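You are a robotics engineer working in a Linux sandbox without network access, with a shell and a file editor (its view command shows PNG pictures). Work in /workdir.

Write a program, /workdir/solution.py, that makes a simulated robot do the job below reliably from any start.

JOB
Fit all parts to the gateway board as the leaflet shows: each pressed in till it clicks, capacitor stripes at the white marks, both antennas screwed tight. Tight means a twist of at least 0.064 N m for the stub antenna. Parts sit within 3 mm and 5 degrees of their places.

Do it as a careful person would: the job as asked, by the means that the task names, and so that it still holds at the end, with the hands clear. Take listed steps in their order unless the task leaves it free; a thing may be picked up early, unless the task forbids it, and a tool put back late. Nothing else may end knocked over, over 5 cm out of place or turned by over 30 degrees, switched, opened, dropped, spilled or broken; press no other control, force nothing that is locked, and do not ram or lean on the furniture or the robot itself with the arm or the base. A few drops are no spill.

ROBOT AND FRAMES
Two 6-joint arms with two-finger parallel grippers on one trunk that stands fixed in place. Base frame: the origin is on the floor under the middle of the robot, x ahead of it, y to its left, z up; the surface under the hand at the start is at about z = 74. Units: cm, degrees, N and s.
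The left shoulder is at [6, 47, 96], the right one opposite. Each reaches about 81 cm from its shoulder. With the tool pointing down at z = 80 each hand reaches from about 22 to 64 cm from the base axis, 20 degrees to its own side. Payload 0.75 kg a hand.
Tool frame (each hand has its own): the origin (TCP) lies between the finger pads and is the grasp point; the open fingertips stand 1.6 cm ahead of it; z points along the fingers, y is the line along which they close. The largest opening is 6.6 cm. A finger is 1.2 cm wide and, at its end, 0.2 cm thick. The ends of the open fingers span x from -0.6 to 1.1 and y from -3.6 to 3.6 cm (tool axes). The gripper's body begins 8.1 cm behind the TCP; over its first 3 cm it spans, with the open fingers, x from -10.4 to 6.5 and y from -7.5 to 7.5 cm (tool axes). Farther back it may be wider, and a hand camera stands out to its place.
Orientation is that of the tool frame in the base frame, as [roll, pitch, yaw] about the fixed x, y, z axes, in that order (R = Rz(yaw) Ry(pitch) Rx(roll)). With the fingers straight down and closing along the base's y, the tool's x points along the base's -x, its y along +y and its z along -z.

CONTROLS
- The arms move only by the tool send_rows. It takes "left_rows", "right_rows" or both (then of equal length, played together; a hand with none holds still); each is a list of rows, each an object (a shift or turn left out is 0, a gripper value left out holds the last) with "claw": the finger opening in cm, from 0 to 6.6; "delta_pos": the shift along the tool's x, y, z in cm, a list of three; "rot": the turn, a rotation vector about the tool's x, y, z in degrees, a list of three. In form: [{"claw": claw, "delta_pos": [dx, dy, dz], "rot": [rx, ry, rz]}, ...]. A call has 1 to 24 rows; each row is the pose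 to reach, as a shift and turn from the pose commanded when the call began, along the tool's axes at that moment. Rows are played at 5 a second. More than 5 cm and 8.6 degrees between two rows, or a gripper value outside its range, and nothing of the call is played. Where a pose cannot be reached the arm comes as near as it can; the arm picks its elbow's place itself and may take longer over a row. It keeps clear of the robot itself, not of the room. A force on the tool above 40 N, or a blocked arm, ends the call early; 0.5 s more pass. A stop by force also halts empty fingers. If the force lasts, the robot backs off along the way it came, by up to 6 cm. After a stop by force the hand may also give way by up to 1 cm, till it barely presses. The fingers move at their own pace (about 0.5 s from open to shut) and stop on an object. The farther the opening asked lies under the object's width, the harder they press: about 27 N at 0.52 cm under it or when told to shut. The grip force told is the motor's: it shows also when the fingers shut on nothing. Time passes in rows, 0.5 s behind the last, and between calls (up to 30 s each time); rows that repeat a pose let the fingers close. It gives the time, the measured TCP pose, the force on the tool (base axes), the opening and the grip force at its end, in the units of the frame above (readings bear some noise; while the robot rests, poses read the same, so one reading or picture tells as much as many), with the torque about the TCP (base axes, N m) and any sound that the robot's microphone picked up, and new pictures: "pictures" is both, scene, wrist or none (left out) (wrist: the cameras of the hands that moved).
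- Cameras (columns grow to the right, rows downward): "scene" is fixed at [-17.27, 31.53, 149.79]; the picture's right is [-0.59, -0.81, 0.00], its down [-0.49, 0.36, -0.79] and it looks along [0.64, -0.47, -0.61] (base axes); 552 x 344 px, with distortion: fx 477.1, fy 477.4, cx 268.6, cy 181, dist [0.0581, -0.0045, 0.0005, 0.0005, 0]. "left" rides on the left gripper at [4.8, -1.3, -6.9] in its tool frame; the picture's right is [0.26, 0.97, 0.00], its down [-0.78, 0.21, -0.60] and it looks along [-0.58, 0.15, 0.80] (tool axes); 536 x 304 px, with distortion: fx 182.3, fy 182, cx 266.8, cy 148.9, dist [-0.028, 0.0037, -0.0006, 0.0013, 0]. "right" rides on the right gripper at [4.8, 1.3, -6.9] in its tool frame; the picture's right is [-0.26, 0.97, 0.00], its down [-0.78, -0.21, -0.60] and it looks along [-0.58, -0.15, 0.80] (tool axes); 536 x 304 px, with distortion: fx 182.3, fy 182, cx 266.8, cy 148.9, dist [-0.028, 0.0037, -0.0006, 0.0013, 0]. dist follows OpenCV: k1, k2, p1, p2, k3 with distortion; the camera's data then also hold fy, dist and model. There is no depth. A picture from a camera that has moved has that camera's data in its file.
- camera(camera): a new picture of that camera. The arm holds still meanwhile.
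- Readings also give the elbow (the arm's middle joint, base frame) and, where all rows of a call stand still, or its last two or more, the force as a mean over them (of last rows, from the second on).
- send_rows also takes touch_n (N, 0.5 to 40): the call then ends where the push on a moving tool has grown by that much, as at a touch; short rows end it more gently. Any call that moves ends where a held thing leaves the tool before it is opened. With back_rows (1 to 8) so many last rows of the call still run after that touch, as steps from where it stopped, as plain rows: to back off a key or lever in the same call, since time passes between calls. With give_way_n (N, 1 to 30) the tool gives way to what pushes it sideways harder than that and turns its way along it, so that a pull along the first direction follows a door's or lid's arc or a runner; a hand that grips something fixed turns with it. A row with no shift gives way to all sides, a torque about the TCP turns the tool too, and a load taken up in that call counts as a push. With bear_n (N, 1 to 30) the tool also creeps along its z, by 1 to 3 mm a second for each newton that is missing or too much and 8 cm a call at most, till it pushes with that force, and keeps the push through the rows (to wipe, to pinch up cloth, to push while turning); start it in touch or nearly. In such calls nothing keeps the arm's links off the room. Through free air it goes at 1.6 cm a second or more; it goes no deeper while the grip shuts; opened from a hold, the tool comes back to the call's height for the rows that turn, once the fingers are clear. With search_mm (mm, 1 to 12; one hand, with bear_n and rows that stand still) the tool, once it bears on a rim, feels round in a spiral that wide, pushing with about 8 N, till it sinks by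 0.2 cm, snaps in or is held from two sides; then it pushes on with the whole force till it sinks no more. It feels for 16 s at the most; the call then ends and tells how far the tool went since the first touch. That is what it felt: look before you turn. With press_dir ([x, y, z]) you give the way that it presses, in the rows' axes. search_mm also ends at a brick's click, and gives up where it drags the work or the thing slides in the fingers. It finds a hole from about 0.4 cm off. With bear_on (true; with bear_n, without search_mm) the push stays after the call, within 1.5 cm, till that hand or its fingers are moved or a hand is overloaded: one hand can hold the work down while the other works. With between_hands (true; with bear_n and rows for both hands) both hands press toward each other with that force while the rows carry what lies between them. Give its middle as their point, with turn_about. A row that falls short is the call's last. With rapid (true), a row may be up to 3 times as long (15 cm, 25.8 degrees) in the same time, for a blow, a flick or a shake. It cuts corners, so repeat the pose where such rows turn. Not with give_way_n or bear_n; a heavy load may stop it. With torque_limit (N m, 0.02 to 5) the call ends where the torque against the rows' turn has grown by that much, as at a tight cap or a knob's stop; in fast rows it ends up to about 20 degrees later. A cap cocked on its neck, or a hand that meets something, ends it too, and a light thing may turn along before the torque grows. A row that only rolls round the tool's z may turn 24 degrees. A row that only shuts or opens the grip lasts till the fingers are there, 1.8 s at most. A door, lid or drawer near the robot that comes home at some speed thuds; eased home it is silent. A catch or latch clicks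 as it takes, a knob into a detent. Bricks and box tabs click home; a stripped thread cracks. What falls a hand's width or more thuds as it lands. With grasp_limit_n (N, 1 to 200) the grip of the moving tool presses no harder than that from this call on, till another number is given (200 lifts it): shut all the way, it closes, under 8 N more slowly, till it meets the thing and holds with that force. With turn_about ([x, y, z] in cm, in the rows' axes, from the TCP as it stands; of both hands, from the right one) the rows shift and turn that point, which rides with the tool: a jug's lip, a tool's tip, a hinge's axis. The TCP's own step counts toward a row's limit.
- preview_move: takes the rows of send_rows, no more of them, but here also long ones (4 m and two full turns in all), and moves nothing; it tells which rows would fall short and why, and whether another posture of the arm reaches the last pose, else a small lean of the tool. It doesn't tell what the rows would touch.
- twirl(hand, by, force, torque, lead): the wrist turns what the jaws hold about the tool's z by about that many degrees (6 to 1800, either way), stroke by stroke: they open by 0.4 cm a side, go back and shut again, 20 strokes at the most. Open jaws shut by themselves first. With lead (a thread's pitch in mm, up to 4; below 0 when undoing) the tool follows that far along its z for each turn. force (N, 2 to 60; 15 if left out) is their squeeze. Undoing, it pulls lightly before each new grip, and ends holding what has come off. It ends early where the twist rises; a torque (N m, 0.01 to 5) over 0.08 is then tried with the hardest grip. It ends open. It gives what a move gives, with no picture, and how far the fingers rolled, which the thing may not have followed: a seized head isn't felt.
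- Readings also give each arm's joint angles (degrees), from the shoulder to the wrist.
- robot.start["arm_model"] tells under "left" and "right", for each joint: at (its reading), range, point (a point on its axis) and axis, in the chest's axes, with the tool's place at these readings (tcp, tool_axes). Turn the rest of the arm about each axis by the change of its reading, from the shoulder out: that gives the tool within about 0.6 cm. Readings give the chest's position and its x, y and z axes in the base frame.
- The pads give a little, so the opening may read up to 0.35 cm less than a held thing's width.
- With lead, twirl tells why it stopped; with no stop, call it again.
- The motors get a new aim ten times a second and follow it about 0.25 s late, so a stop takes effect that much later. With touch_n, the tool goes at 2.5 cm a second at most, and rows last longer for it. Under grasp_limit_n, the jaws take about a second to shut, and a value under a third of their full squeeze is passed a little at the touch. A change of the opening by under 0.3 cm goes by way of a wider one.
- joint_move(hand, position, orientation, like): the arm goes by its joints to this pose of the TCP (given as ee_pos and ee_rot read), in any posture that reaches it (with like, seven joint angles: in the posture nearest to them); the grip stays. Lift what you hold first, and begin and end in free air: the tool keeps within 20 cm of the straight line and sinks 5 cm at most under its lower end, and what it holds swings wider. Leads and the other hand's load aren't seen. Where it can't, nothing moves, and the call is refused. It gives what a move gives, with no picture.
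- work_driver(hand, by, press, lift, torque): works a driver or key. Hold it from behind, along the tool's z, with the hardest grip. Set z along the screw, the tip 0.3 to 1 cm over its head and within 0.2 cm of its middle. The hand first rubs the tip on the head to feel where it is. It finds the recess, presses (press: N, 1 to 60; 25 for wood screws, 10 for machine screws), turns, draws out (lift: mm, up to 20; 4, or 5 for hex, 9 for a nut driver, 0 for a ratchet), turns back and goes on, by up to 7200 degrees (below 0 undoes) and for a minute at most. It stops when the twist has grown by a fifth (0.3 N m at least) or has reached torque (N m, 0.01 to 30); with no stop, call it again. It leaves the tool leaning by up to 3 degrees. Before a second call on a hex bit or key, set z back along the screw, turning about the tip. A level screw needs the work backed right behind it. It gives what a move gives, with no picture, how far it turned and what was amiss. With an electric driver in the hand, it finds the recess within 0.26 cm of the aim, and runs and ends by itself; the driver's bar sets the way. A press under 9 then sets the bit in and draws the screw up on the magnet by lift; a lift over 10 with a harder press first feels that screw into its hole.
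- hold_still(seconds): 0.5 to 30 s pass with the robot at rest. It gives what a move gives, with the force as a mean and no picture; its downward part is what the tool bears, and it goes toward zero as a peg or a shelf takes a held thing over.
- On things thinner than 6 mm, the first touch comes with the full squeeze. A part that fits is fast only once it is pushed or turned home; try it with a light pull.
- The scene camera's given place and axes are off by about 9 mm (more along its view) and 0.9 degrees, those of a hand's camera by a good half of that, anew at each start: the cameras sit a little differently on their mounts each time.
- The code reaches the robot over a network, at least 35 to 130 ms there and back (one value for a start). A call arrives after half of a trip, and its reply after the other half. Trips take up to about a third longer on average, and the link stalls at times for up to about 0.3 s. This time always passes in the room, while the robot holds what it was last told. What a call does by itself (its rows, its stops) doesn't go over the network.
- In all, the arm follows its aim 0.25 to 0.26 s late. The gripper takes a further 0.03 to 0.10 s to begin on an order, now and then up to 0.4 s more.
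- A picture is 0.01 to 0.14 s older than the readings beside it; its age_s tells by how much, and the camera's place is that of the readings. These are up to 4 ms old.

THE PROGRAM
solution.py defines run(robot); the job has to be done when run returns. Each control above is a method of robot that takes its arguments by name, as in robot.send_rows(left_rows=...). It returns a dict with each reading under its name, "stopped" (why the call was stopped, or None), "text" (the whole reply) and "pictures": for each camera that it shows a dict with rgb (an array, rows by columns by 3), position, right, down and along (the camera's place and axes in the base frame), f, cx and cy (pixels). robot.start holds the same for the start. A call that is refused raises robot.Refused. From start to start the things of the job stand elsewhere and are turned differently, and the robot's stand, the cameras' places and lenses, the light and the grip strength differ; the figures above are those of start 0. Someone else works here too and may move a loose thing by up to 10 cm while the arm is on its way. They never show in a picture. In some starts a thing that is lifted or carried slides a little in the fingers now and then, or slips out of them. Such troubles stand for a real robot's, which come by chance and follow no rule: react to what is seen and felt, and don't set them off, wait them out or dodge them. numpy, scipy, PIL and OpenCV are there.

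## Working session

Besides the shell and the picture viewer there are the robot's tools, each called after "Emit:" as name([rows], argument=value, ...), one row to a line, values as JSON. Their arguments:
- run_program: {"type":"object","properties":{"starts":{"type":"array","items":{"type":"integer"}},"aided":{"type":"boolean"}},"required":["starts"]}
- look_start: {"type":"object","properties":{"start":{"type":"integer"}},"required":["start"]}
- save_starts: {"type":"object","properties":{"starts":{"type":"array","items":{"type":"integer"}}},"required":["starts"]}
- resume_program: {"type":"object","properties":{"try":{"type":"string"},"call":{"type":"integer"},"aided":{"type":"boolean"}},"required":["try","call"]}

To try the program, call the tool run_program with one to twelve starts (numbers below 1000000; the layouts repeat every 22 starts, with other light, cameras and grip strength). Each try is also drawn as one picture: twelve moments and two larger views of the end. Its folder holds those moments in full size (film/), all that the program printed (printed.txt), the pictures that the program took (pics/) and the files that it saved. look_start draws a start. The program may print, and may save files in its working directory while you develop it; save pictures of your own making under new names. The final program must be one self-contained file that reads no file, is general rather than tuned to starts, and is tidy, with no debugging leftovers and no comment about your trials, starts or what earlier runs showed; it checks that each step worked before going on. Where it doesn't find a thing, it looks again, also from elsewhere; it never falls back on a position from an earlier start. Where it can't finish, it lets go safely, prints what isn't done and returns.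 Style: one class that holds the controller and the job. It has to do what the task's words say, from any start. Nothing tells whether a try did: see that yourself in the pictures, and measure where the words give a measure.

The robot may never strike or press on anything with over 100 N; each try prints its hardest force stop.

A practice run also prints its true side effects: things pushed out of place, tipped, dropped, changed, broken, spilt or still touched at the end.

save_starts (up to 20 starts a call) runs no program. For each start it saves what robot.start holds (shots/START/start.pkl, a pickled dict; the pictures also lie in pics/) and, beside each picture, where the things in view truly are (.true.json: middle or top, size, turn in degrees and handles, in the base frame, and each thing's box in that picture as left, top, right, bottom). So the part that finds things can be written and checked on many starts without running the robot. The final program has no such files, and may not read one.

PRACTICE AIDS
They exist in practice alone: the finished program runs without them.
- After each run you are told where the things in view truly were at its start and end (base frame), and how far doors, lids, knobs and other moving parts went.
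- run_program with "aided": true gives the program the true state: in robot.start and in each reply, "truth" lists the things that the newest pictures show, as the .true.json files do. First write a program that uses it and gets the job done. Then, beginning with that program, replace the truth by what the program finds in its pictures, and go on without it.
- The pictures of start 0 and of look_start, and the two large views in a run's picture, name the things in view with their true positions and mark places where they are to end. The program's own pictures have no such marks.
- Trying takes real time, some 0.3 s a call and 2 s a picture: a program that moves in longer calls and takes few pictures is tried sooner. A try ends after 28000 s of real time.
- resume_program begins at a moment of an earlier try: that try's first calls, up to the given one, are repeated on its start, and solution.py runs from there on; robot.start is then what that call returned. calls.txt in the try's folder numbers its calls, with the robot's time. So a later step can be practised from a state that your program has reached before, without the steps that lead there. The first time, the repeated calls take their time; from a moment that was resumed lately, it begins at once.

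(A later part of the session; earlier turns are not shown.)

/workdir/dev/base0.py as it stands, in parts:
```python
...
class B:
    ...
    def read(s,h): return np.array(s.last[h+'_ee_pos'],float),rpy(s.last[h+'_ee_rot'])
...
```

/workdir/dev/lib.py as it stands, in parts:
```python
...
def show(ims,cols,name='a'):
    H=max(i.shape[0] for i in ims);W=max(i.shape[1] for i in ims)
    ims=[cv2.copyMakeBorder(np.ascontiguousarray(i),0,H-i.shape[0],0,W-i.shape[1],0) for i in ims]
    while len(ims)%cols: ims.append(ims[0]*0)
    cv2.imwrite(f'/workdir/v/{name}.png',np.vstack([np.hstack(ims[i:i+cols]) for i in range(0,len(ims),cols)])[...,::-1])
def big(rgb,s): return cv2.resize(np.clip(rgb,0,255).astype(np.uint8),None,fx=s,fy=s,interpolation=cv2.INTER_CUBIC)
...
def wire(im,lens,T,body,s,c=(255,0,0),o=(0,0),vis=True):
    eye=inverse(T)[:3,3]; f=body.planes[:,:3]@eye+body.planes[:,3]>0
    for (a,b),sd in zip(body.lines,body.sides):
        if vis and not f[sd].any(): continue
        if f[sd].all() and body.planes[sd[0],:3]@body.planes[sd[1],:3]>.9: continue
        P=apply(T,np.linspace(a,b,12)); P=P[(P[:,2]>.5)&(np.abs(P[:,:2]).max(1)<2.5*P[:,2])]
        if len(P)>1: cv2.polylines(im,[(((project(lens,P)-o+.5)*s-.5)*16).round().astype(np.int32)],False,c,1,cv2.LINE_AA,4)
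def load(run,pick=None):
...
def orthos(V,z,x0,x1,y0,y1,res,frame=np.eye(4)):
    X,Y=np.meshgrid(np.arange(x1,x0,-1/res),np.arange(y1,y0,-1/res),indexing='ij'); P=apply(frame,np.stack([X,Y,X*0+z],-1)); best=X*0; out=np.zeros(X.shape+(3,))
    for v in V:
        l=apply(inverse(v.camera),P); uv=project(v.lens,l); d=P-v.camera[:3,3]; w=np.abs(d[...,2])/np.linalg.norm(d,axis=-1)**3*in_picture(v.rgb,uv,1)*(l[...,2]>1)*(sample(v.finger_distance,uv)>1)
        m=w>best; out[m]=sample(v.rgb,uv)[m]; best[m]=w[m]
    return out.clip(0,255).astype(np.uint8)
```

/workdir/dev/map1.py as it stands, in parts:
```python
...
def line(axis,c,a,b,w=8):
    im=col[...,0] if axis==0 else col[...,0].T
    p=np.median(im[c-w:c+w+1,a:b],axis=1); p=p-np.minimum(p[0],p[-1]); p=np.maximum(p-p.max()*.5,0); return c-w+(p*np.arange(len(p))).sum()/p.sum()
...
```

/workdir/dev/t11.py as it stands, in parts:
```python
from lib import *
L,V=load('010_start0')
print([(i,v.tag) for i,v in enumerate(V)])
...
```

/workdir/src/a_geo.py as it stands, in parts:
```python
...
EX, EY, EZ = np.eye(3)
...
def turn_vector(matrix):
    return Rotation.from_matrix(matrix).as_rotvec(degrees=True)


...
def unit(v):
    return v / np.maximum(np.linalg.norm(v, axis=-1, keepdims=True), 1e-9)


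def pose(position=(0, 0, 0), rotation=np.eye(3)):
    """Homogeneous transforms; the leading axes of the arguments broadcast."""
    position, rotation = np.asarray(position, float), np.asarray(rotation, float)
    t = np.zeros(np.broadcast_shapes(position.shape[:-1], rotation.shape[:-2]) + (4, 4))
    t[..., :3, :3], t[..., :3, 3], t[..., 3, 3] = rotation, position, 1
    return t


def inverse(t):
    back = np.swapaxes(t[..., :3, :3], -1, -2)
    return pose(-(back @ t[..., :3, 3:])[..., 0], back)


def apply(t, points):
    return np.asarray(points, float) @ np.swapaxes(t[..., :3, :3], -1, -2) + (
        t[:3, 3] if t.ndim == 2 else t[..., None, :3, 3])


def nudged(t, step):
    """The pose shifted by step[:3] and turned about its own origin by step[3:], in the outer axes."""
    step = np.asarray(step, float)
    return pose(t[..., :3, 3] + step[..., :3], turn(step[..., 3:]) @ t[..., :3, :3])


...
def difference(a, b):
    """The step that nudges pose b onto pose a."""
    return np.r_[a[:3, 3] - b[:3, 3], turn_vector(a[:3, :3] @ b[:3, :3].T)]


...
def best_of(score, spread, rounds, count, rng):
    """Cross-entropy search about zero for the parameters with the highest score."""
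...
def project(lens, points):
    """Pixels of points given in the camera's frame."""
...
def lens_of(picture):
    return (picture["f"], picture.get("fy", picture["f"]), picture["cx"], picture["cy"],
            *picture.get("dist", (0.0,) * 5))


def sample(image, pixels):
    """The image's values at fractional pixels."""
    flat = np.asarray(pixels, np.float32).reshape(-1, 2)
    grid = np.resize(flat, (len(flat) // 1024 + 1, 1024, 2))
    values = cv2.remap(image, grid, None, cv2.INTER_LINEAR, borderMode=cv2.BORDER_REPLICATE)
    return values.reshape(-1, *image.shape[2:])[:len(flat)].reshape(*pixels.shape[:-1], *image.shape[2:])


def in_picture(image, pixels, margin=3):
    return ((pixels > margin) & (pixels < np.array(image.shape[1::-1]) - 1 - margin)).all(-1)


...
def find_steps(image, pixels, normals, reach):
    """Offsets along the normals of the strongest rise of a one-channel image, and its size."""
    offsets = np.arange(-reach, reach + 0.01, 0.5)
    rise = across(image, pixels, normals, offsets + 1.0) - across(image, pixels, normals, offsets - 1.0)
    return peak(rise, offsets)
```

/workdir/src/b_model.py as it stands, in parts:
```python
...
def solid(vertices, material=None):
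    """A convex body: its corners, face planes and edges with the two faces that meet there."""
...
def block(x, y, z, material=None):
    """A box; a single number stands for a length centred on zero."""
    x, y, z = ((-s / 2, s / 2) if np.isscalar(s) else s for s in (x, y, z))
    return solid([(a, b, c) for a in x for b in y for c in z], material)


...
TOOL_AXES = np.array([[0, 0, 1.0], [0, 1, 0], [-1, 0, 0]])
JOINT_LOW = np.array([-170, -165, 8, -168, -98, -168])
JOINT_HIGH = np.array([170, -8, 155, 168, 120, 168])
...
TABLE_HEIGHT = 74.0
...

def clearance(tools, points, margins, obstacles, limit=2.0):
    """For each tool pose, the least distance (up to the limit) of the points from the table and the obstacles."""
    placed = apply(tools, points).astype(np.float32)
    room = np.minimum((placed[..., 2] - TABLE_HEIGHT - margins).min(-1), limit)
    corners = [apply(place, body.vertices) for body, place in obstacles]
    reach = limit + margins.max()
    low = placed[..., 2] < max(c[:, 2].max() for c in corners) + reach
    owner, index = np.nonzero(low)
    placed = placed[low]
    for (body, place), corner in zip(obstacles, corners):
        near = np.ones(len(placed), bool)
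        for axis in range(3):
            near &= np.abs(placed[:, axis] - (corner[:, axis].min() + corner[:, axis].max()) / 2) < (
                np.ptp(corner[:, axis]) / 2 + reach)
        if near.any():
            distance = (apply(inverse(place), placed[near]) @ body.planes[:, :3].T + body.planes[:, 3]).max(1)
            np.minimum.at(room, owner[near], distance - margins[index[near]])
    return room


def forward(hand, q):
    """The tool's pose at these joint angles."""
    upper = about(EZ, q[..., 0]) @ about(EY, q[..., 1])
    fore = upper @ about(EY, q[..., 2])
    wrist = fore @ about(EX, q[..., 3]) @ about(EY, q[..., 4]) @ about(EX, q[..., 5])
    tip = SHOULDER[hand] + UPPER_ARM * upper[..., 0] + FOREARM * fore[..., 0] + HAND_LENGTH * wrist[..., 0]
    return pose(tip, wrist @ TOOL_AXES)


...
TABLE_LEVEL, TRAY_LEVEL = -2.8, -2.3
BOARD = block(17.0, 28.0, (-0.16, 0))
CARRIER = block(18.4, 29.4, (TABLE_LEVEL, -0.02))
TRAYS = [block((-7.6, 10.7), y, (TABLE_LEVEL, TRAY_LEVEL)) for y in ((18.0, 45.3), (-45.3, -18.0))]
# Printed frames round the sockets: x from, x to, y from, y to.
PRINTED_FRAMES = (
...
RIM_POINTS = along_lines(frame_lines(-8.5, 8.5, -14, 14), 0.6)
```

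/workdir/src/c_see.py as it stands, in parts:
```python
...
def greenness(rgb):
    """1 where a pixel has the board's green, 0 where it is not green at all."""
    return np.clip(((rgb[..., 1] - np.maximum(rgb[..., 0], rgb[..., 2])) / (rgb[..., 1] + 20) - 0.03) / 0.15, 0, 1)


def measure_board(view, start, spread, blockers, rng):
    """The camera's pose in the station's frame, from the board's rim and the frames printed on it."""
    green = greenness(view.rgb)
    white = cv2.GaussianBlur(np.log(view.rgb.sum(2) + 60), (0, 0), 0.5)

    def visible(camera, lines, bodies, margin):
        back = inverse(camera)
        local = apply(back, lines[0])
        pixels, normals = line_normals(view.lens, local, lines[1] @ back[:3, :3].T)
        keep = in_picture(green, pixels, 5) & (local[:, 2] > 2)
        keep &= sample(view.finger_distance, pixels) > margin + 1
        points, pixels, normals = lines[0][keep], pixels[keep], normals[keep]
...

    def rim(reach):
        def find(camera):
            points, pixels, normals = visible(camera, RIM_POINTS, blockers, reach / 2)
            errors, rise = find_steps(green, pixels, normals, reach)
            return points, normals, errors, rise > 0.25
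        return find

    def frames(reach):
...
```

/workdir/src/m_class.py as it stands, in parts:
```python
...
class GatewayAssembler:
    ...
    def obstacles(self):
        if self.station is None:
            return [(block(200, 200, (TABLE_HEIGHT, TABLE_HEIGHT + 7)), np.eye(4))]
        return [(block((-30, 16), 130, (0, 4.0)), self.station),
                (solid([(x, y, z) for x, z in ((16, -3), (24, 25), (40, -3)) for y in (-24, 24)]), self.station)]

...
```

View /workdir/v/a.png

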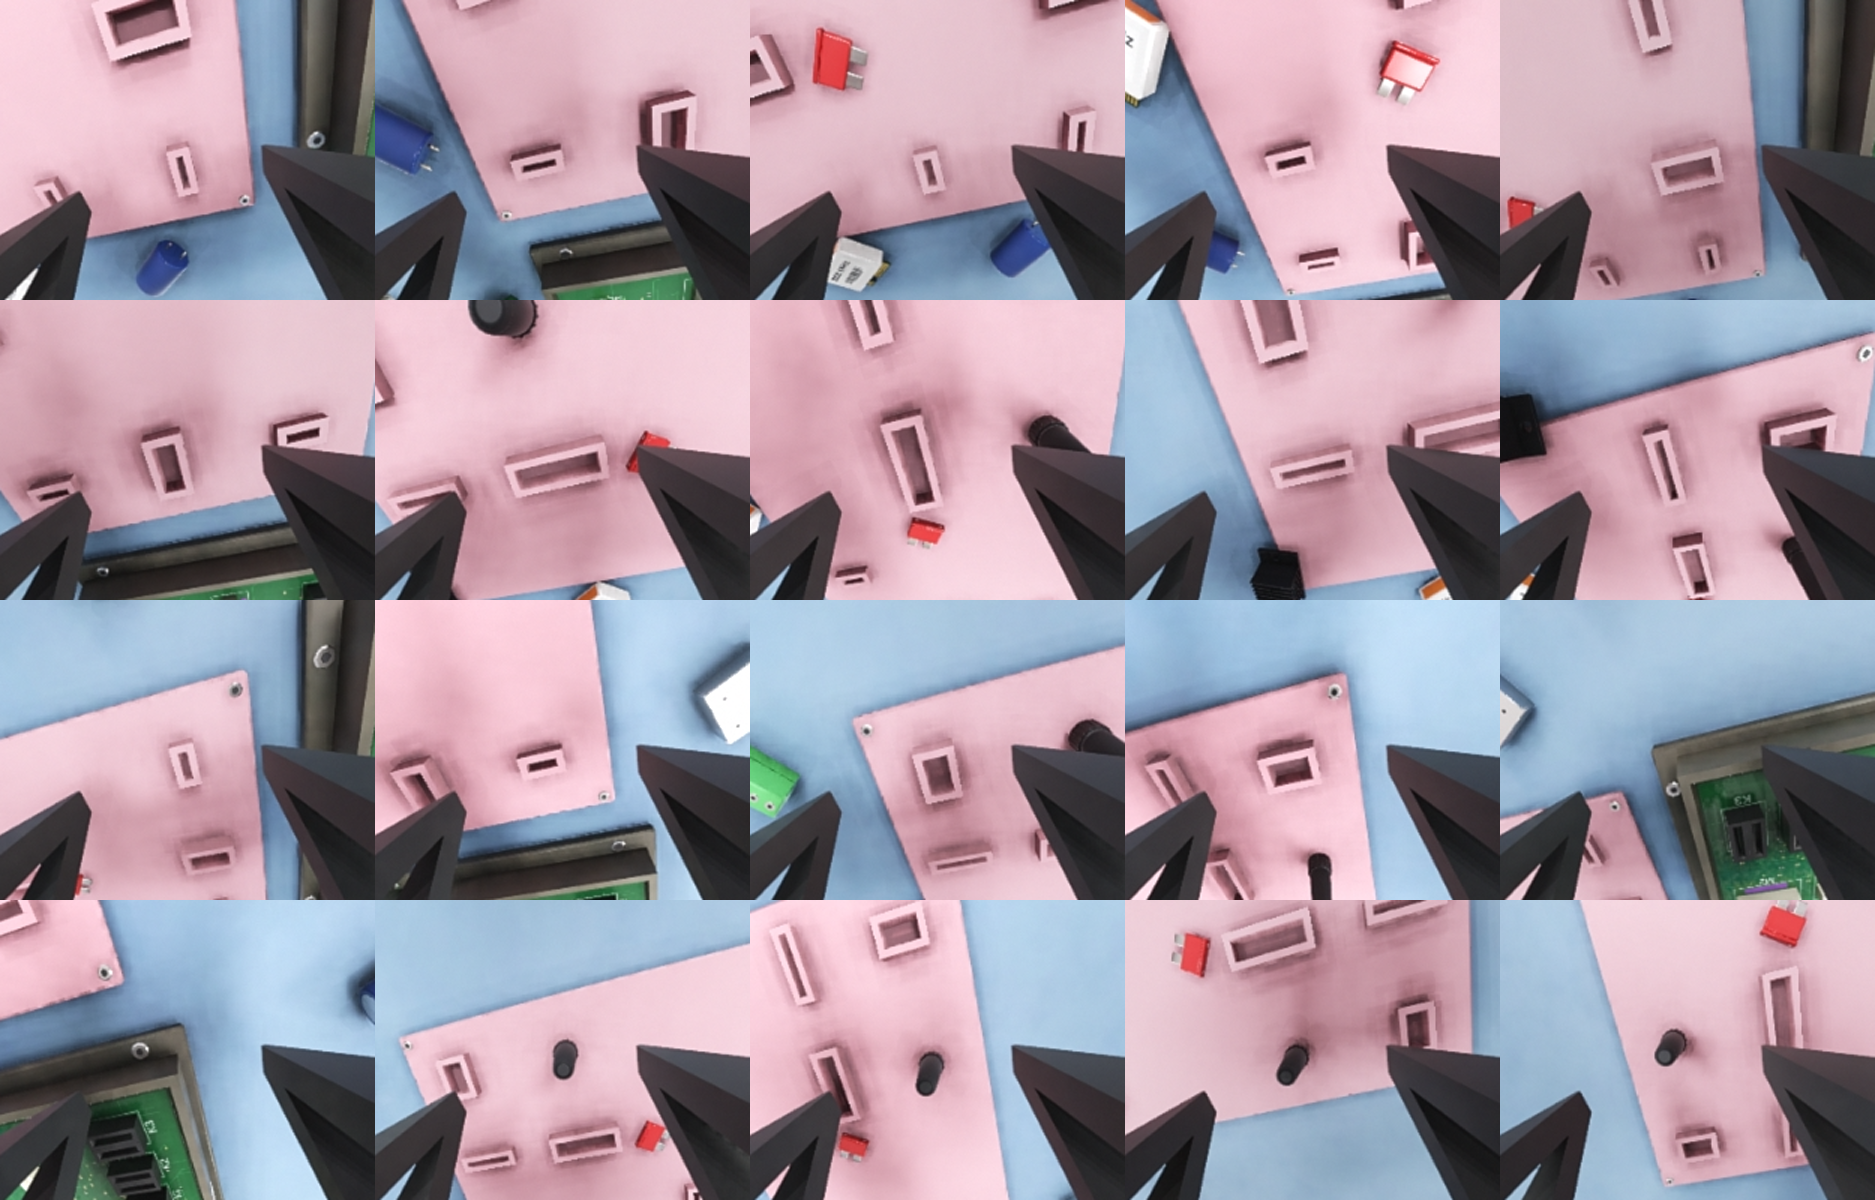

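```bash
cd /workdir/dev; tail -32 ../runs/010_start0/log.txt | cut -c1-200 | head -14; cat > t12.py <<'E'
from lib import *
L,V=load('010_start0',range(20)); S=L['station']
def orth(v,z,x0,x1,y0,y1,res):
    X,Y=np.meshgrid(np.arange(x1,x0,-1/res),np.arange(y1,y0,-1/res),indexing='ij'); P=apply(S,np.stack([X,Y,X*0+z],-1))
    l=apply(inverse(v.camera),P); uv=project(v.lens,l); ok=in_picture(v.rgb,uv,1)&(l[...,2]>1)&(sample(v.finger_distance,uv)>1)&(np.linalg.norm(P-v.camera[:3,3],axis=-1)<18)
    return sample(v.rgb,uv),ok
for c in ((7,-21.5),(7,-28),(1,-21.5),(1,-35),(1,-42),(-5,-21.5),(-5,-42)):
    sc=[]; zs=np.arange(-2.3,-.8,.1)
    for z in zs:
        I=[]
        for v in V:
            im,ok=orth(v,z,c[0]-2.5,c[0]+2.5,c[1]-2.5,c[1]+2.5,15)
            if ok.mean()>.9: g=im.sum(2); g=np.clip(g-cv2.GaussianBlur(g,(0,0),4),0,None)*ok; I.append(g/np.linalg.norm(g))
        sc.append(np.linalg.norm(np.mean(I,0)))
    print(c,len(I),zs[np.argmax(sc)],max(sc))
ims=[]
for z in (-1.5,):
    im=orthos(V,z,-12,13,-47,-12,36,S)
    for x in range(-12,13,2): cv2.line(im,(0,(13-x)*36),(20,(13-x)*36),(0,0,0)); cv2.putText(im,str(x),(20,(13-x)*36),0,.5,(0,0,0))
    for y in range(-46,-12,2): cv2.line(im,((-12-y)*36,0),((-12-y)*36,20),(0,0,0)); cv2.putText(im,str(y),((-12-y)*36,30),0,.5,(0,0,0))
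    ims.append(im)
show(ims,1)
E
python t12.py
```

```text
  #191 t234.6 send3 r [ 14.   -33.37   4.22] z [ 0.05 -0.18 -0.98] F [-19.   3.  10.] w 6.58 0.0  
  #192 t235.4 send1 r [ 13.99 -33.36   4.2 ] z [ 0.05 -0.18 -0.98] F [-20.   3.  11.] w 6.58 0.1 {'pictures': 'wrist'} 
skip right [ 63.62 -59.92  78.33]
skip right [ 64.75 -61.33  78.53]
Traceback (most recent call last):
  File "solution.py", line 868, in run
    for yaw,lean in ((0,0),(90,-10),(170,-20),(-90,-10)): lookat(s,h,mine(s,p),tilted(yaw,lean),12)
                                                          ~~~~~~^^^^^^^^^^^^^^^^^^^^^^^^^^^^^^^^^^^
  File "solution.py", line 842, in lookat
    if goto(s,h,T): return s.look(h)
       ~~~~^^^^^^^
  File "solution.py", line 829, in goto
    s.travel(h,q); return True
    ~~~~~~~~^^^^^
(7, -21.5) 4 -1.399999999999999 0.9689453
(7, -28) 2 -1.4999999999999991 0.9807263
(1, -21.5) 3 -1.0999999999999988 0.9633421
(1, -35) 3 -1.0999999999999988 0.9826339
(1, -42) 3 -1.299999999999999 0.9734237
(-5, -21.5) 3 -1.4999999999999991 0.98098737
(-5, -42) 2 -1.1999999999999988 0.97695297
```

View /workdir/v/a.png

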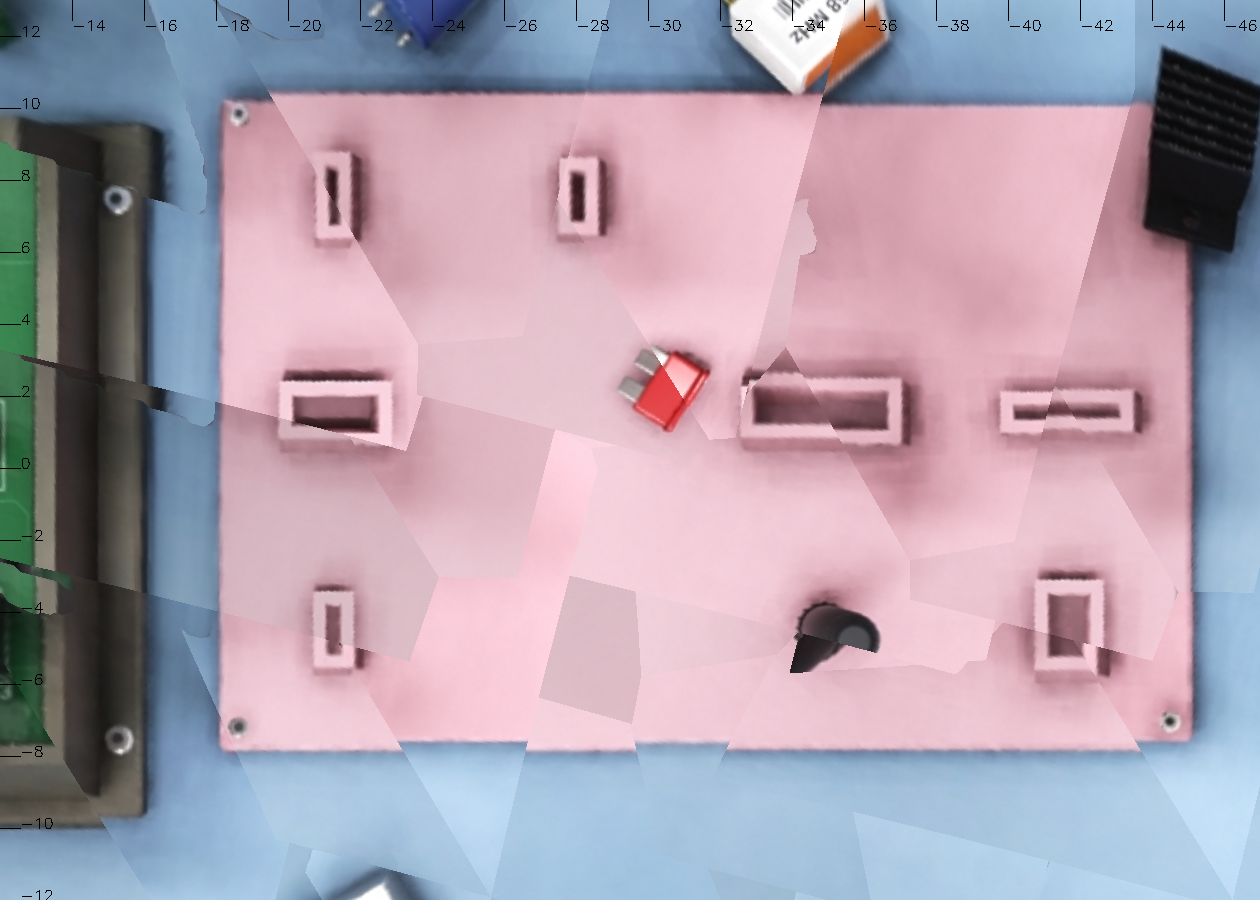

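```bash
cd /workdir/dev; cat > t11.py <<'E'
from lib import *
L,V=load('010_start0')
ims=[]
def crop(v,p,r=38,s=4):
    u=project(v.lens,apply(inverse(v.camera),p)).round().astype(int); im=cv2.copyMakeBorder(v.rgb,r,r,r,r,0); return big(im[u[1]:u[1]+2*r,u[0]:u[0]+2*r],s)
S=L['station']; M=S@inverse(pose([53,-25,76.8]))
for i in (20,21,22,2,3): ims.append(crop(V[i],apply(M,[55.2,-55.4,74.7])))
for i in (23,24,25): ims.append(crop(V[i],apply(M,[33.8,-40.4,75.1])))
for i in (0,1): ims.append(crop(V[i],apply(M,[66.4,-48.9,75.1])))
for i in (26,2): ims.append(crop(V[i],apply(M,[65.9,-59.2,74.8])))
for i in (7,12,13,16,18,6): ims.append(crop(V[i],apply(S,[-4.4,-34.85,-.5])))
show(ims,6)
E
python t11.py
```

```text
(no output)
```

View /workdir/v/a.png

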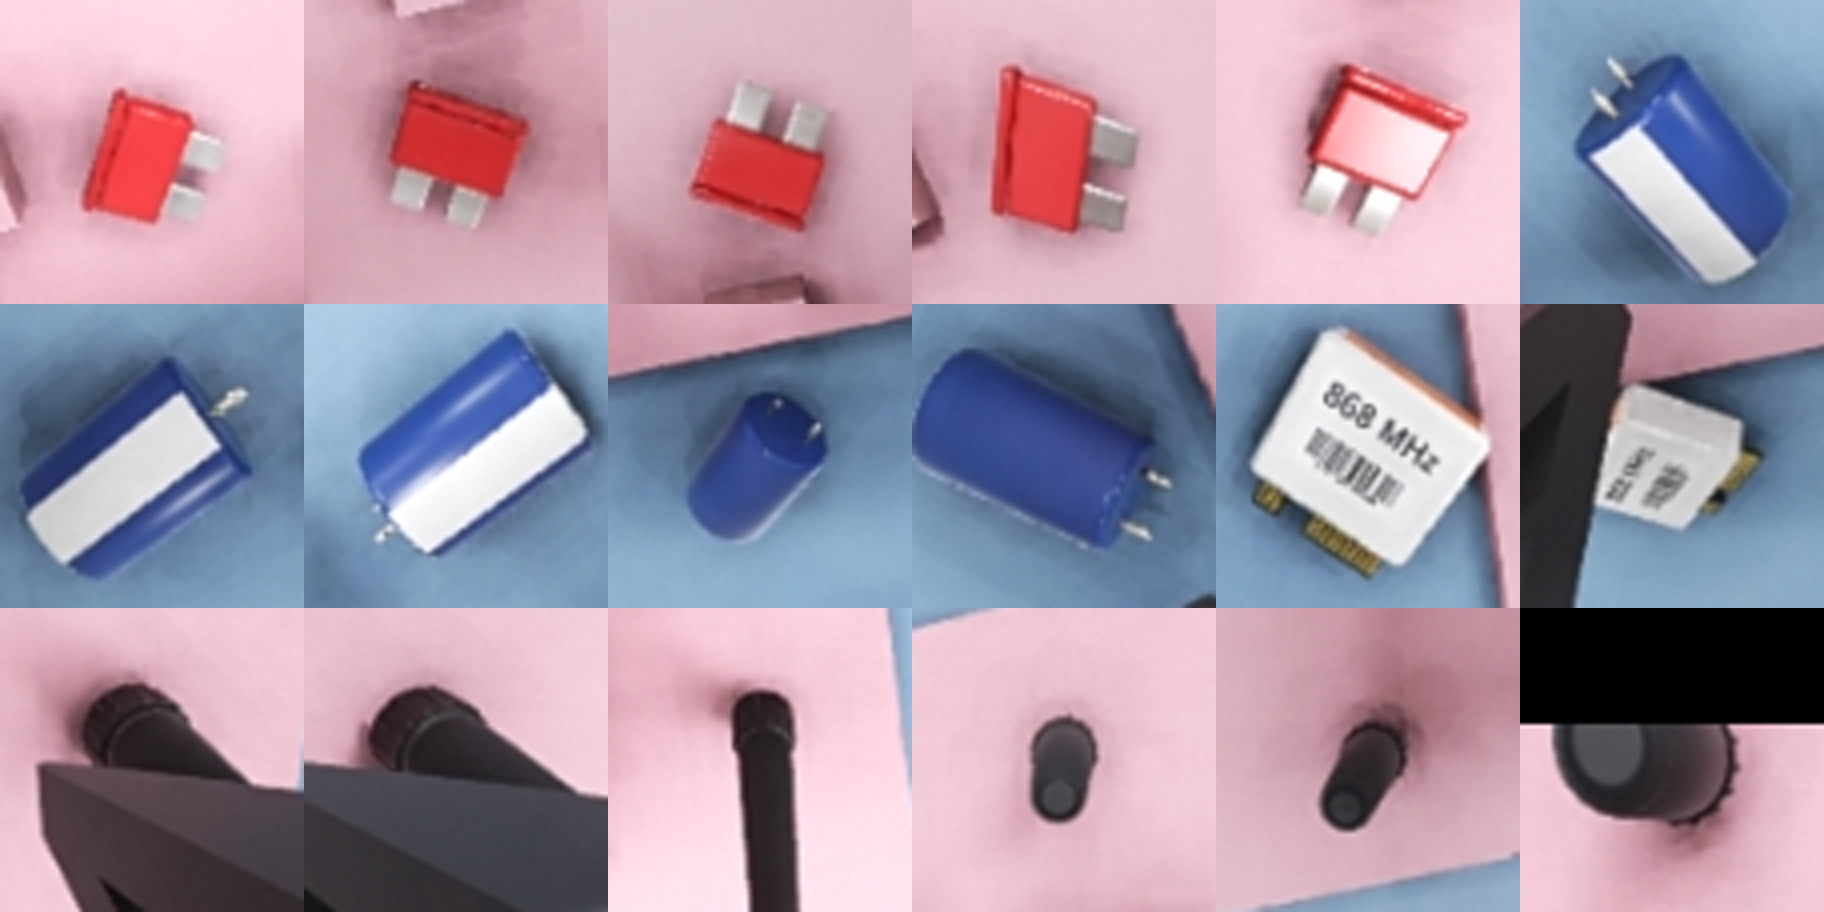

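```bash
cd /workdir/dev; cat > t13.py <<'E'
from lib import *
ims=[]
for s in (0,3,7,11,14,18):
    st=pickle.load(open(f'../shots/{s}/start.pkl','rb')); p=st['pictures']['scene']; C=pose(p['position'],np.c_[p['right'],p['down'],p['along']])
    v=Record(rgb=p['rgb'].astype(np.float32),camera=C,lens=lens_of(p),finger_distance=np.full(p['rgb'].shape[:2],9,np.float32))
    im=orthos([v],74,10,115,-115,65,3.4)
    for x in range(20,115,10): cv2.line(im,(0,int((115-x)*3.4)),(700,int((115-x)*3.4)),(255,0,0) if x==80 else (90,90,90))
    for y in range(-100,65,20): cv2.line(im,(int((65-y)*3.4),0),(int((65-y)*3.4),400),(255,0,0) if y==0 else (90,90,90))
    ims.append(im)
show(ims,3)
E
python t13.py
```

```text
(no output)
```

View /workdir/v/a.png

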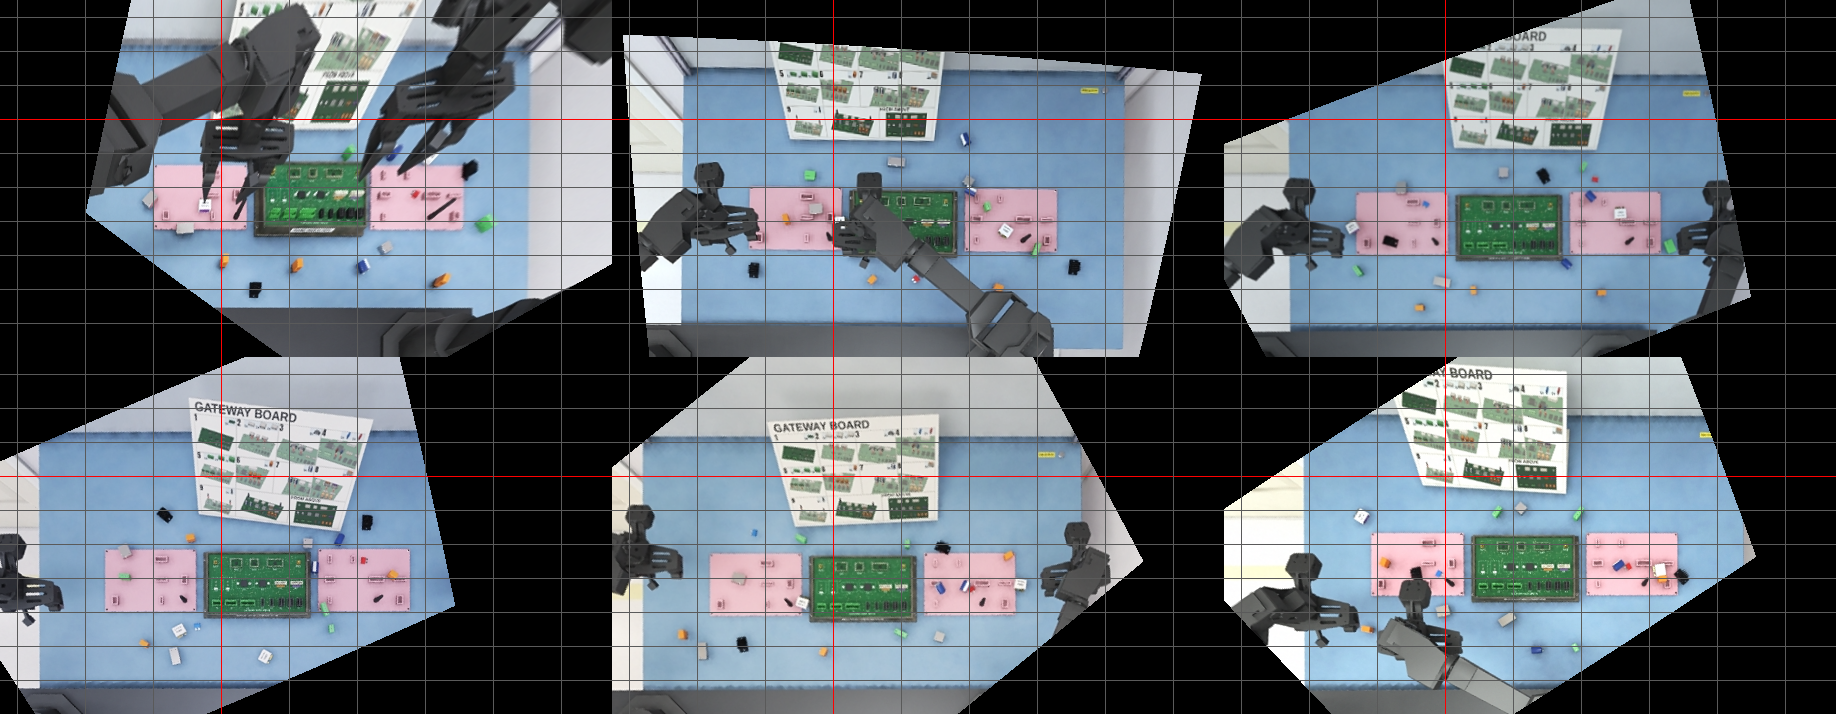

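```bash
cd /workdir/dev; cat > t14.py <<'E'
from lib import *
for s,o,px in ((14,(612,357),[(795,526),(938,519),(767,422),(938,414)]),(11,(0,357),[(199,513),(341,531),(189,398),(373,420)])):
    st=pickle.load(open(f'../shots/{s}/start.pkl','rb')); c=np.array(st['pictures']['scene']['position'])
    P=np.array([[115-(v-o[1])/3.4,65-(u-o[0])/3.4,74] for u,v in px]); k=np.linalg.norm(P[0]-P[1])/np.linalg.norm(P[2]-P[3]); T=c+(P[2:]-c)*k
    print(c,np.linalg.norm(P[0]-P[1]),T-P[:2])
for s in range(20):
    st=pickle.load(open(f'../shots/{s}/start.pkl','rb')); print(s,st['left_ee_pos'],st['left_ee_rot'],st['right_ee_pos'],st['right_ee_rot'])
L,V=load('006_start12',range(12)); show([big(v.rgb,.85) for v in V],4)
E
python t14.py
```

```text
[  4.91 -26.14 224.33] 42.10918416454373 [[15.7    0.78  24.602]
 [15.609  0.776 24.602]]
[ 19.61 -10.12 185.18] 42.098911376665626 [[14.858 -1.504 25.303]
 [15.155 -1.54  25.303]]
0 [33.91, 9.71, 96.8] [178.9, -0.8, 179.8] [31.32, -16.31, 103.74] [-179.2, -0.8, -179.7]
1 [32.98, 12.67, 104.34] [178.9, -0.8, 179.8] [32.43, -13.9, 104.75] [-179.0, -0.8, -179.7]
2 [33.31, 12.09, 103.77] [179.0, -0.8, 179.8] [32.2, -14.63, 102.23] [-179.0, -0.8, -179.8]
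3 [37.07, 19.27, 99.77] [179.2, -0.8, 179.8] [33.3, -11.56, 102.76] [-179.1, -0.7, -179.7]
4 [33.15, 12.26, 101.76] [179.1, -0.8, 179.8] [42.59, -24.96, 100.37] [-179.4, -1.0, -179.6]
5 [34.71, 6.3, 96.75] [179.1, -0.8, 179.7] [42.12, -36.91, 103.29] [-179.6, -1.1, 180.0]
6 [34.43, 7.48, 96.72] [178.9, -0.8, 179.7] [33.61, -24.93, 107.72] [-179.3, -0.9, -179.9]
7 [35.76, 21.58, 100.57] [179.3, -0.8, 179.8] [37.33, -64.85, 95.7] [179.3, -1.4, 179.9]
8 [34.8, 5.66, 102.95] [178.8, -0.8, 179.6] [38.08, -33.88, 101.88] [-179.5, -0.9, -179.8]
9 [33.74, 10.55, 102.07] [179.0, -0.8, 179.9] [32.58, -13.52, 104.07] [-179.1, -0.8, -179.8]
10 [39.58, 24.39, 99.7] [179.2, -1.0, 179.9] [33.86, -70.21, 102.89] [179.1, -1.3, 179.9]
11 [37.3, 38.18, 100.58] [179.8, -1.0, 179.9] [38.96, -61.59, 95.37] [179.4, -1.5, 180.0]
12 [30.91, 17.31, 109.33] [179.1, -0.7, 179.9] [33.99, -9.27, 96.79] [-179.0, -0.7, -179.7]
13 [36.11, 21.05, 103.84] [179.2, -0.9, 179.9] [34.85, -68.88, 102.3] [179.1, -1.3, 179.8]
14 [44.45, 35.06, 100.93] [179.5, -1.1, 179.9] [39.42, -61.1, 102.87] [179.5, -1.4, 179.9]
15 [32.74, 13.43, 105.83] [179.1, -0.8, 179.9] [33.56, -10.87, 101.66] [-179.1, -0.6, -179.8]
16 [43.24, 31.83, 100.7] [179.6, -1.0, 179.9] [27.67, -8.37, 107.71] [-179.0, -0.6, -179.7]
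17 [36.78, 19.76, 100.72] [179.2, -0.9, 179.9] [26.94, -10.46, 106.3] [-178.9, -0.6, -179.7]
18 [32.97, 12.67, 102.3] [179.0, -0.8, 179.8] [26.94, -10.63, 106.14] [-179.0, -0.6, -179.7]
19 [27.33, 9.74, 106.9] [178.9, -0.6, 179.8] [30.97, -17.12, 106.98] [-179.1, -0.7, -179.9]
```

View /workdir/v/a.png

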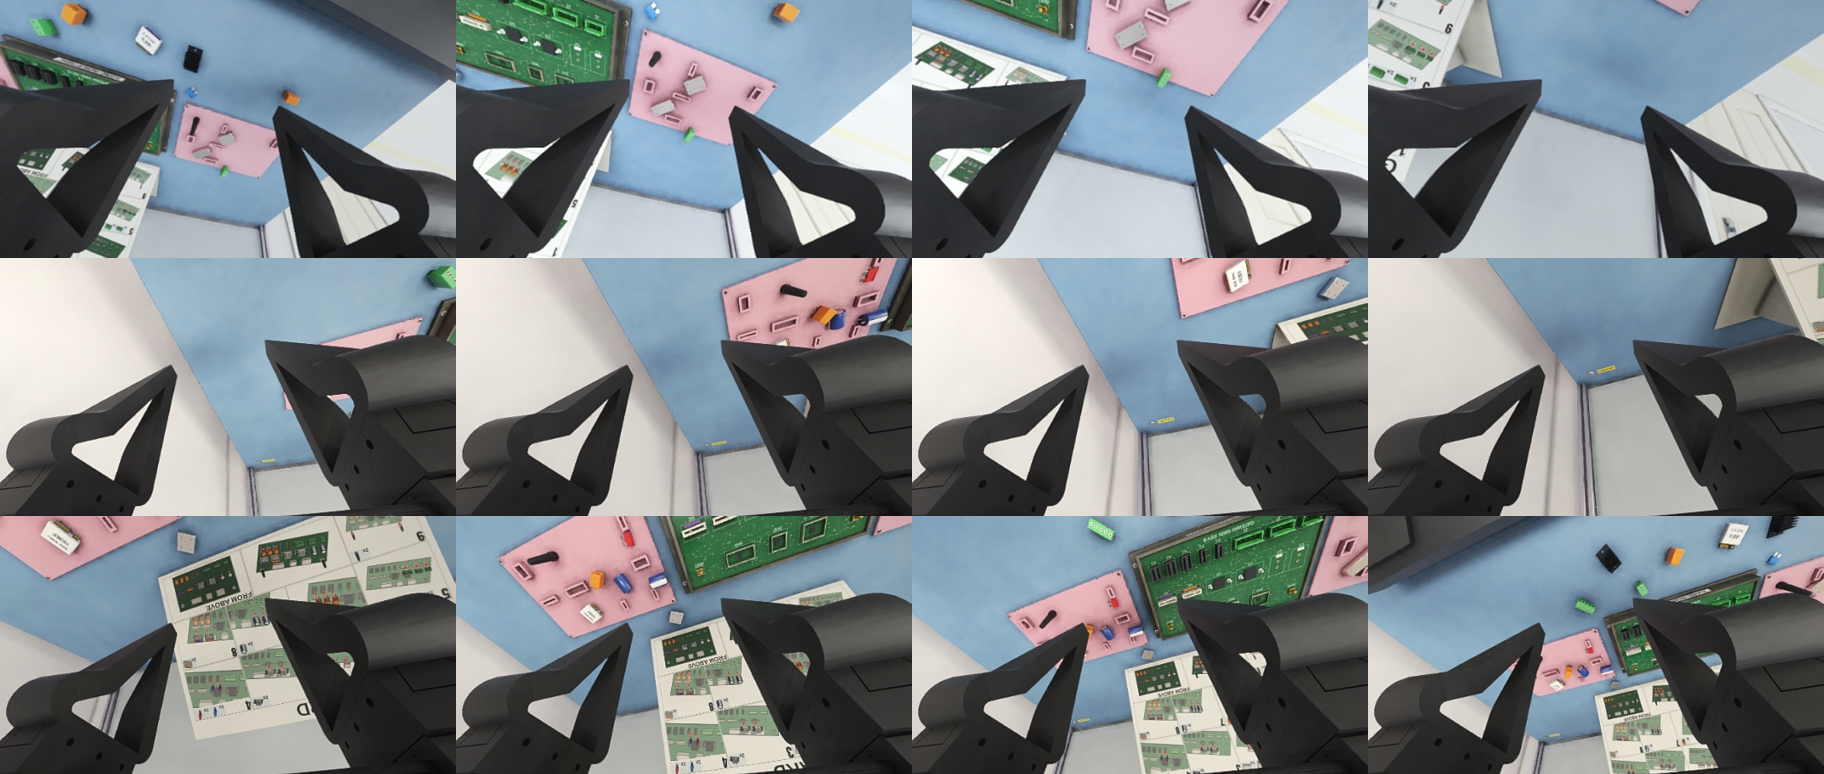

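```bash
cd /workdir
python - <<'E'
p='src/b_model.py'; s=open(p).read()
a=s.index("def clearance("); b=s.index("def forward(")
s=s[:a]+'''def placed(body, place):
    """A body at a pose, as an obstacle: its face planes and its bounding box."""
    normals, corners = body.planes[:, :3] @ place[:3, :3].T, apply(place, body.vertices)
    return Record(normals=normals.astype(np.float32), low=corners.min(0), high=corners.max(0),
                  heights=(body.planes[:, 3] - normals @ place[:3, 3]).astype(np.float32), body=body, place=place)


def clearance(tools, points, margins, obstacles, limit=2.0):
    """For each tool pose, the least distance (up to the limit) of the points from the table and the obstacles."""
    tools = tools.astype(np.float32)
    spots = tools[:, :3, :3] @ points.T.astype(np.float32) + tools[:, :3, 3:]
    room = np.minimum((spots[:, 2] - TABLE_HEIGHT - margins).min(1), limit)
    reach = limit + margins.max()
    low, high = spots.min(2) - reach, spots.max(2) + reach
    for obstacle in obstacles:
        close = np.nonzero((low < obstacle.high).all(1) & (high > obstacle.low).all(1))[0]
        if len(close):
            mine = spots[close]
            near = ((mine > (obstacle.low - reach).astype(np.float32)[:, None])
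                    & (mine < (obstacle.high + reach).astype(np.float32)[:, None])).all(1)
            owner, index = np.nonzero(near)
            distance = (obstacle.normals @ mine[owner, :, index].T + obstacle.heights[:, None]).max(0)
            np.minimum.at(room, close[owner], distance - margins[index])
    return room


'''+s[b:]
s=s.replace("JOINT_LOW = np.array([-170, -165, 8,","JOINT_LOW = np.array([-170, -165, 14,")
s=s.replace('''CARRIER = block(18.4, 29.4, (TABLE_LEVEL, -0.02))
TRAYS = [block((-7.6, 10.7), y, (TABLE_LEVEL, TRAY_LEVEL)) for y in ((18.0, 45.3), (-45.3, -18.0))]
''','''CARRIER = [block(18.4, 29.4, (TABLE_LEVEL, -0.02)), block(19.0, 32.0, (TABLE_LEVEL, -2.2))]
TRAYS = [block((-7.6, 10.7), y, (TABLE_LEVEL, TRAY_LEVEL)) for y in ((18.0, 45.3), (-45.3, -18.0))]
# The trays' pockets: middle, extent in x and y, height.
POCKETS = [block((x - a / 2, x + a / 2), (y - b / 2, y + b / 2), (TRAY_LEVEL, TRAY_LEVEL + h)) for x, y, a, b, h in (
    (7.6, -21.25, 2.3, 1.0, 0.9), (7.6, -28.05, 2.15, 1.1, 0.8), (1.6, -21.25, 1.55, 3.1, 1.2),
    (1.6, -34.85, 1.75, 4.5, 1.2), (1.6, -41.65, 1.1, 3.7, 1.0), (-4.4, -21.25, 2.15, 1.1, 0.8),
    (-4.4, -41.65, 2.5, 1.85, 1.1), (7.6, 28.05, 2.5, 3.7, 1.2), (1.6, 28.05, 2.5, 3.7, 1.2),
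    (1.6, 21.25, 2.5, 3.7, 1.2), (-4.4, 28.05, 2.5, 3.7, 1.2), (-4.4, 41.65, 2.5, 3.7, 1.2))]
BENCH = (-28.0, 46.0, 64.0)
WALLS = [block((BENCH[1], 60), 200, (TABLE_LEVEL, 90)), block(200, (-80, -BENCH[2]), (TABLE_LEVEL, 90))]
# The leaflet's easel, in a frame at the middle of its foot.
LEAFLET = solid([(x, y, z) for x, z in ((0, 0), (15.4, 25.2), (22, 0)) for y in (-21.05, 21.05)])
''')
s+='''

def grid(xs, ys, z):
    return np.array([(x, y, z) for x in xs for y in ys], float)
'''
open(p,'w').write(s)

p='src/c_see.py'; s=open(p).read()
s=s.replace('''def measure_board(view''','''def pinkness(rgb):
    return np.clip(((np.minimum(rgb[..., 0], 1.15 * rgb[..., 2]) - rgb[..., 1]) / (rgb[..., 0] + 20) + 0.06) / 0.16, 0, 1)


def blueness(rgb):
    return np.clip(((rgb[..., 2] - rgb[..., 0]) / (rgb[..., 2] + 20) - 0.08) / 0.15, 0, 1)


def find_pattern(view, start, spread, pattern, rng):
    """The level pose near the start at which each group of points falls on its colour."""
    maps = [cv2.GaussianBlur(colour(view.rgb), (0, 0), 1.0) for _, colour, _ in pattern]

    def places(steps):
        return nudged(start, np.insert(steps, [2, 2, 2], 0, axis=-1))

    def score(steps):
        local = inverse(view.camera) @ places(steps)
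        total = -0.003 * ((steps / spread) ** 2).sum(1)
        for image, (points, _, weight) in zip(maps, pattern):
            pixels = project(view.lens, apply(local, points))
            total += weight * np.where(in_picture(image, pixels), sample(image, pixels), 0.3).mean(1)
        return total

    step, value = best_of(score, np.array(spread, float), 12, 500, rng)
    return places(step), value


def find_station(view, rng):
    """Roughly where the green board lies between its two pink trays."""
    sides = np.array([[-1], [1]])
    trays = grid(np.linspace(-7, 10, 6), (sides * np.linspace(18.6, 44.7, 7)).ravel(), TRAY_LEVEL)
    board = grid(np.linspace(-8, 8, 6), np.linspace(-13.5, 13.5, 7), 0)
    pattern = [(trays, pinkness, 0.7), (board, greenness, 0.3)]
    return find_pattern(view, pose([50, -20, TABLE_HEIGHT - TABLE_LEVEL]), (8, 18, 4), pattern, rng)


def find_leaflet(view, station, rng):
    """Where the leaflet's foot cuts the blue mat off."""
    heights = np.array([1.0, 3.0, 5.0])[:, None] * unit(np.array([15.4, 0, 25.2]))
    sheet = np.concatenate([heights + y * EY for y in (-20.2, 20.2)] + [heights[0] + grid([0], range(-18, 19, 4), 0)])
    mat = np.concatenate([heights + y * EY for y in (-22, 22)] + [grid([-0.9], range(-18, 19, 4), 0)])
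    pattern = [(mat, blueness, 1.0), (sheet, blueness, -1.0)]
    return find_pattern(view, station @ pose([20, 0, TABLE_LEVEL]), (3, 9, 4), pattern, rng)


def measure_board(view''')
s=s.replace('''    def rim(reach):
        def find(camera):
            points, pixels, normals = visible(camera, RIM_POINTS, blockers, reach / 2)
            errors, rise = find_steps(green, pixels, normals, reach)
            return points, normals, errors, rise > 0.25
        return find
''','''    def rims(reach):
        def find(camera):
            found = []
            for image, lines in ((green, RIM_POINTS), (pink, tray_rims(camera[:3, 3]))):
                points, pixels, normals = visible(camera, lines, blockers, reach / 2)
                errors, rise = find_steps(image, pixels, normals, reach)
                found.append((points, normals, errors, rise > 0.25))
            return [np.concatenate(column) for column in zip(*found)]
        return find
''')
s=s.replace("    green = greenness(view.rgb)\n","    green, pink = greenness(view.rgb), pinkness(view.rgb)\n")
open(p,'w').write(s)
E
cat > dev/t15.py <<'E'
from lib import *
ims=[]; rng=np.random.default_rng(0)
for s in range(20):
    st=pickle.load(open(f'../shots/{s}/start.pkl','rb')); p=st['pictures']['scene']; C=pose(p['position'],np.c_[p['right'],p['down'],p['along']])
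    v=Record(rgb=p['rgb'].astype(np.float32),camera=C,lens=lens_of(p)); t=time.time()
    S,a=find_station(v,rng); Lf,b=find_leaflet(v,S,rng); print(s,S[:2,3],turn_vector(S[:3,:3])[2].round(1),round(a,2),difference(Lf,S)[[0,1,5]],round(b,2),round(time.time()-t,2))
    im=big(v.rgb,.7)
    for bd in TRAYS+[BOARD]: wire(im,v.lens,inverse(C)@S,bd,.7)
    wire(im,v.lens,inverse(C)@Lf,LEAFLET,.7); ims.append(im)
show(ims,5)
E
cd dev; python t15.py
```

```text
0 [ 55.002 -25.093] -0.0 0.91 [21.916  7.597 -2.081] 0.5 0.27
1 [ 47.679 -30.365] 0.3 0.83 [21.267  6.116 -6.196] 0.98 0.22
2 [ 48.35  -31.922] -0.6 0.87 [19.071 10.816  0.415] 0.98 0.21
3 [ 48.968 -20.454] -0.5 0.79 [24.891 12.093 -0.191] 0.98 0.23
4 [ 52.866 -28.624] 0.3 0.84 [23.005 10.014  0.459] 0.96 0.21
5 [ 51.49 -34.61] -0.2 0.82 [22.645  3.527  4.386] 0.97 0.2
6 [ 48.412 -29.493] 1.3 0.77 [21.835  4.203  3.436] 0.99 0.25
7 [ 47.829 -18.454] 0.2 0.91 [23.493 -5.099 -1.036] 0.98 0.2
8 [ 48.196 -29.362] 0.7 0.77 [21.61  -4.578 -5.275] 0.99 0.21
9 [ 46.974 -23.963] 0.0 0.76 [22.508  6.47   1.41 ] 0.73 0.19
10 [ 52.559 -27.244] 0.6 0.91 [21.76  -8.321  5.579] 0.88 0.22
11 [ 47.811 -10.238] 0.0 0.9 [18.481 -3.825 -7.294] 0.98 0.29
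12 [ 48.326 -11.866] 0.3 0.84 [17.646 -6.173 -0.084] 0.98 0.22
13 [ 56.038 -25.225] 0.4 0.97 [22.781  3.591 -3.042] 0.54 0.2
14 [46.659 -8.668] 0.1 0.92 [19.35  -1.001  2.424] 0.97 0.21
15 [ 48.418 -21.022] -0.1 0.74 [22.255  3.079  1.457] 0.86 0.23
16 [46.878 -8.118] -0.7 0.79 [23.963 -1.967 -2.096] 0.97 0.2
17 [ 48.152 -20.171] -0.2 0.95 [18.107  6.175 -0.115] 0.98 0.24
18 [ 52.528 -23.395] -0.2 0.92 [23.527  8.898 -2.925] 0.98 0.22
19 [ 46.336 -31.019] 0.8 0.82 [21.555  4.709  0.065] 0.96 0.25
```

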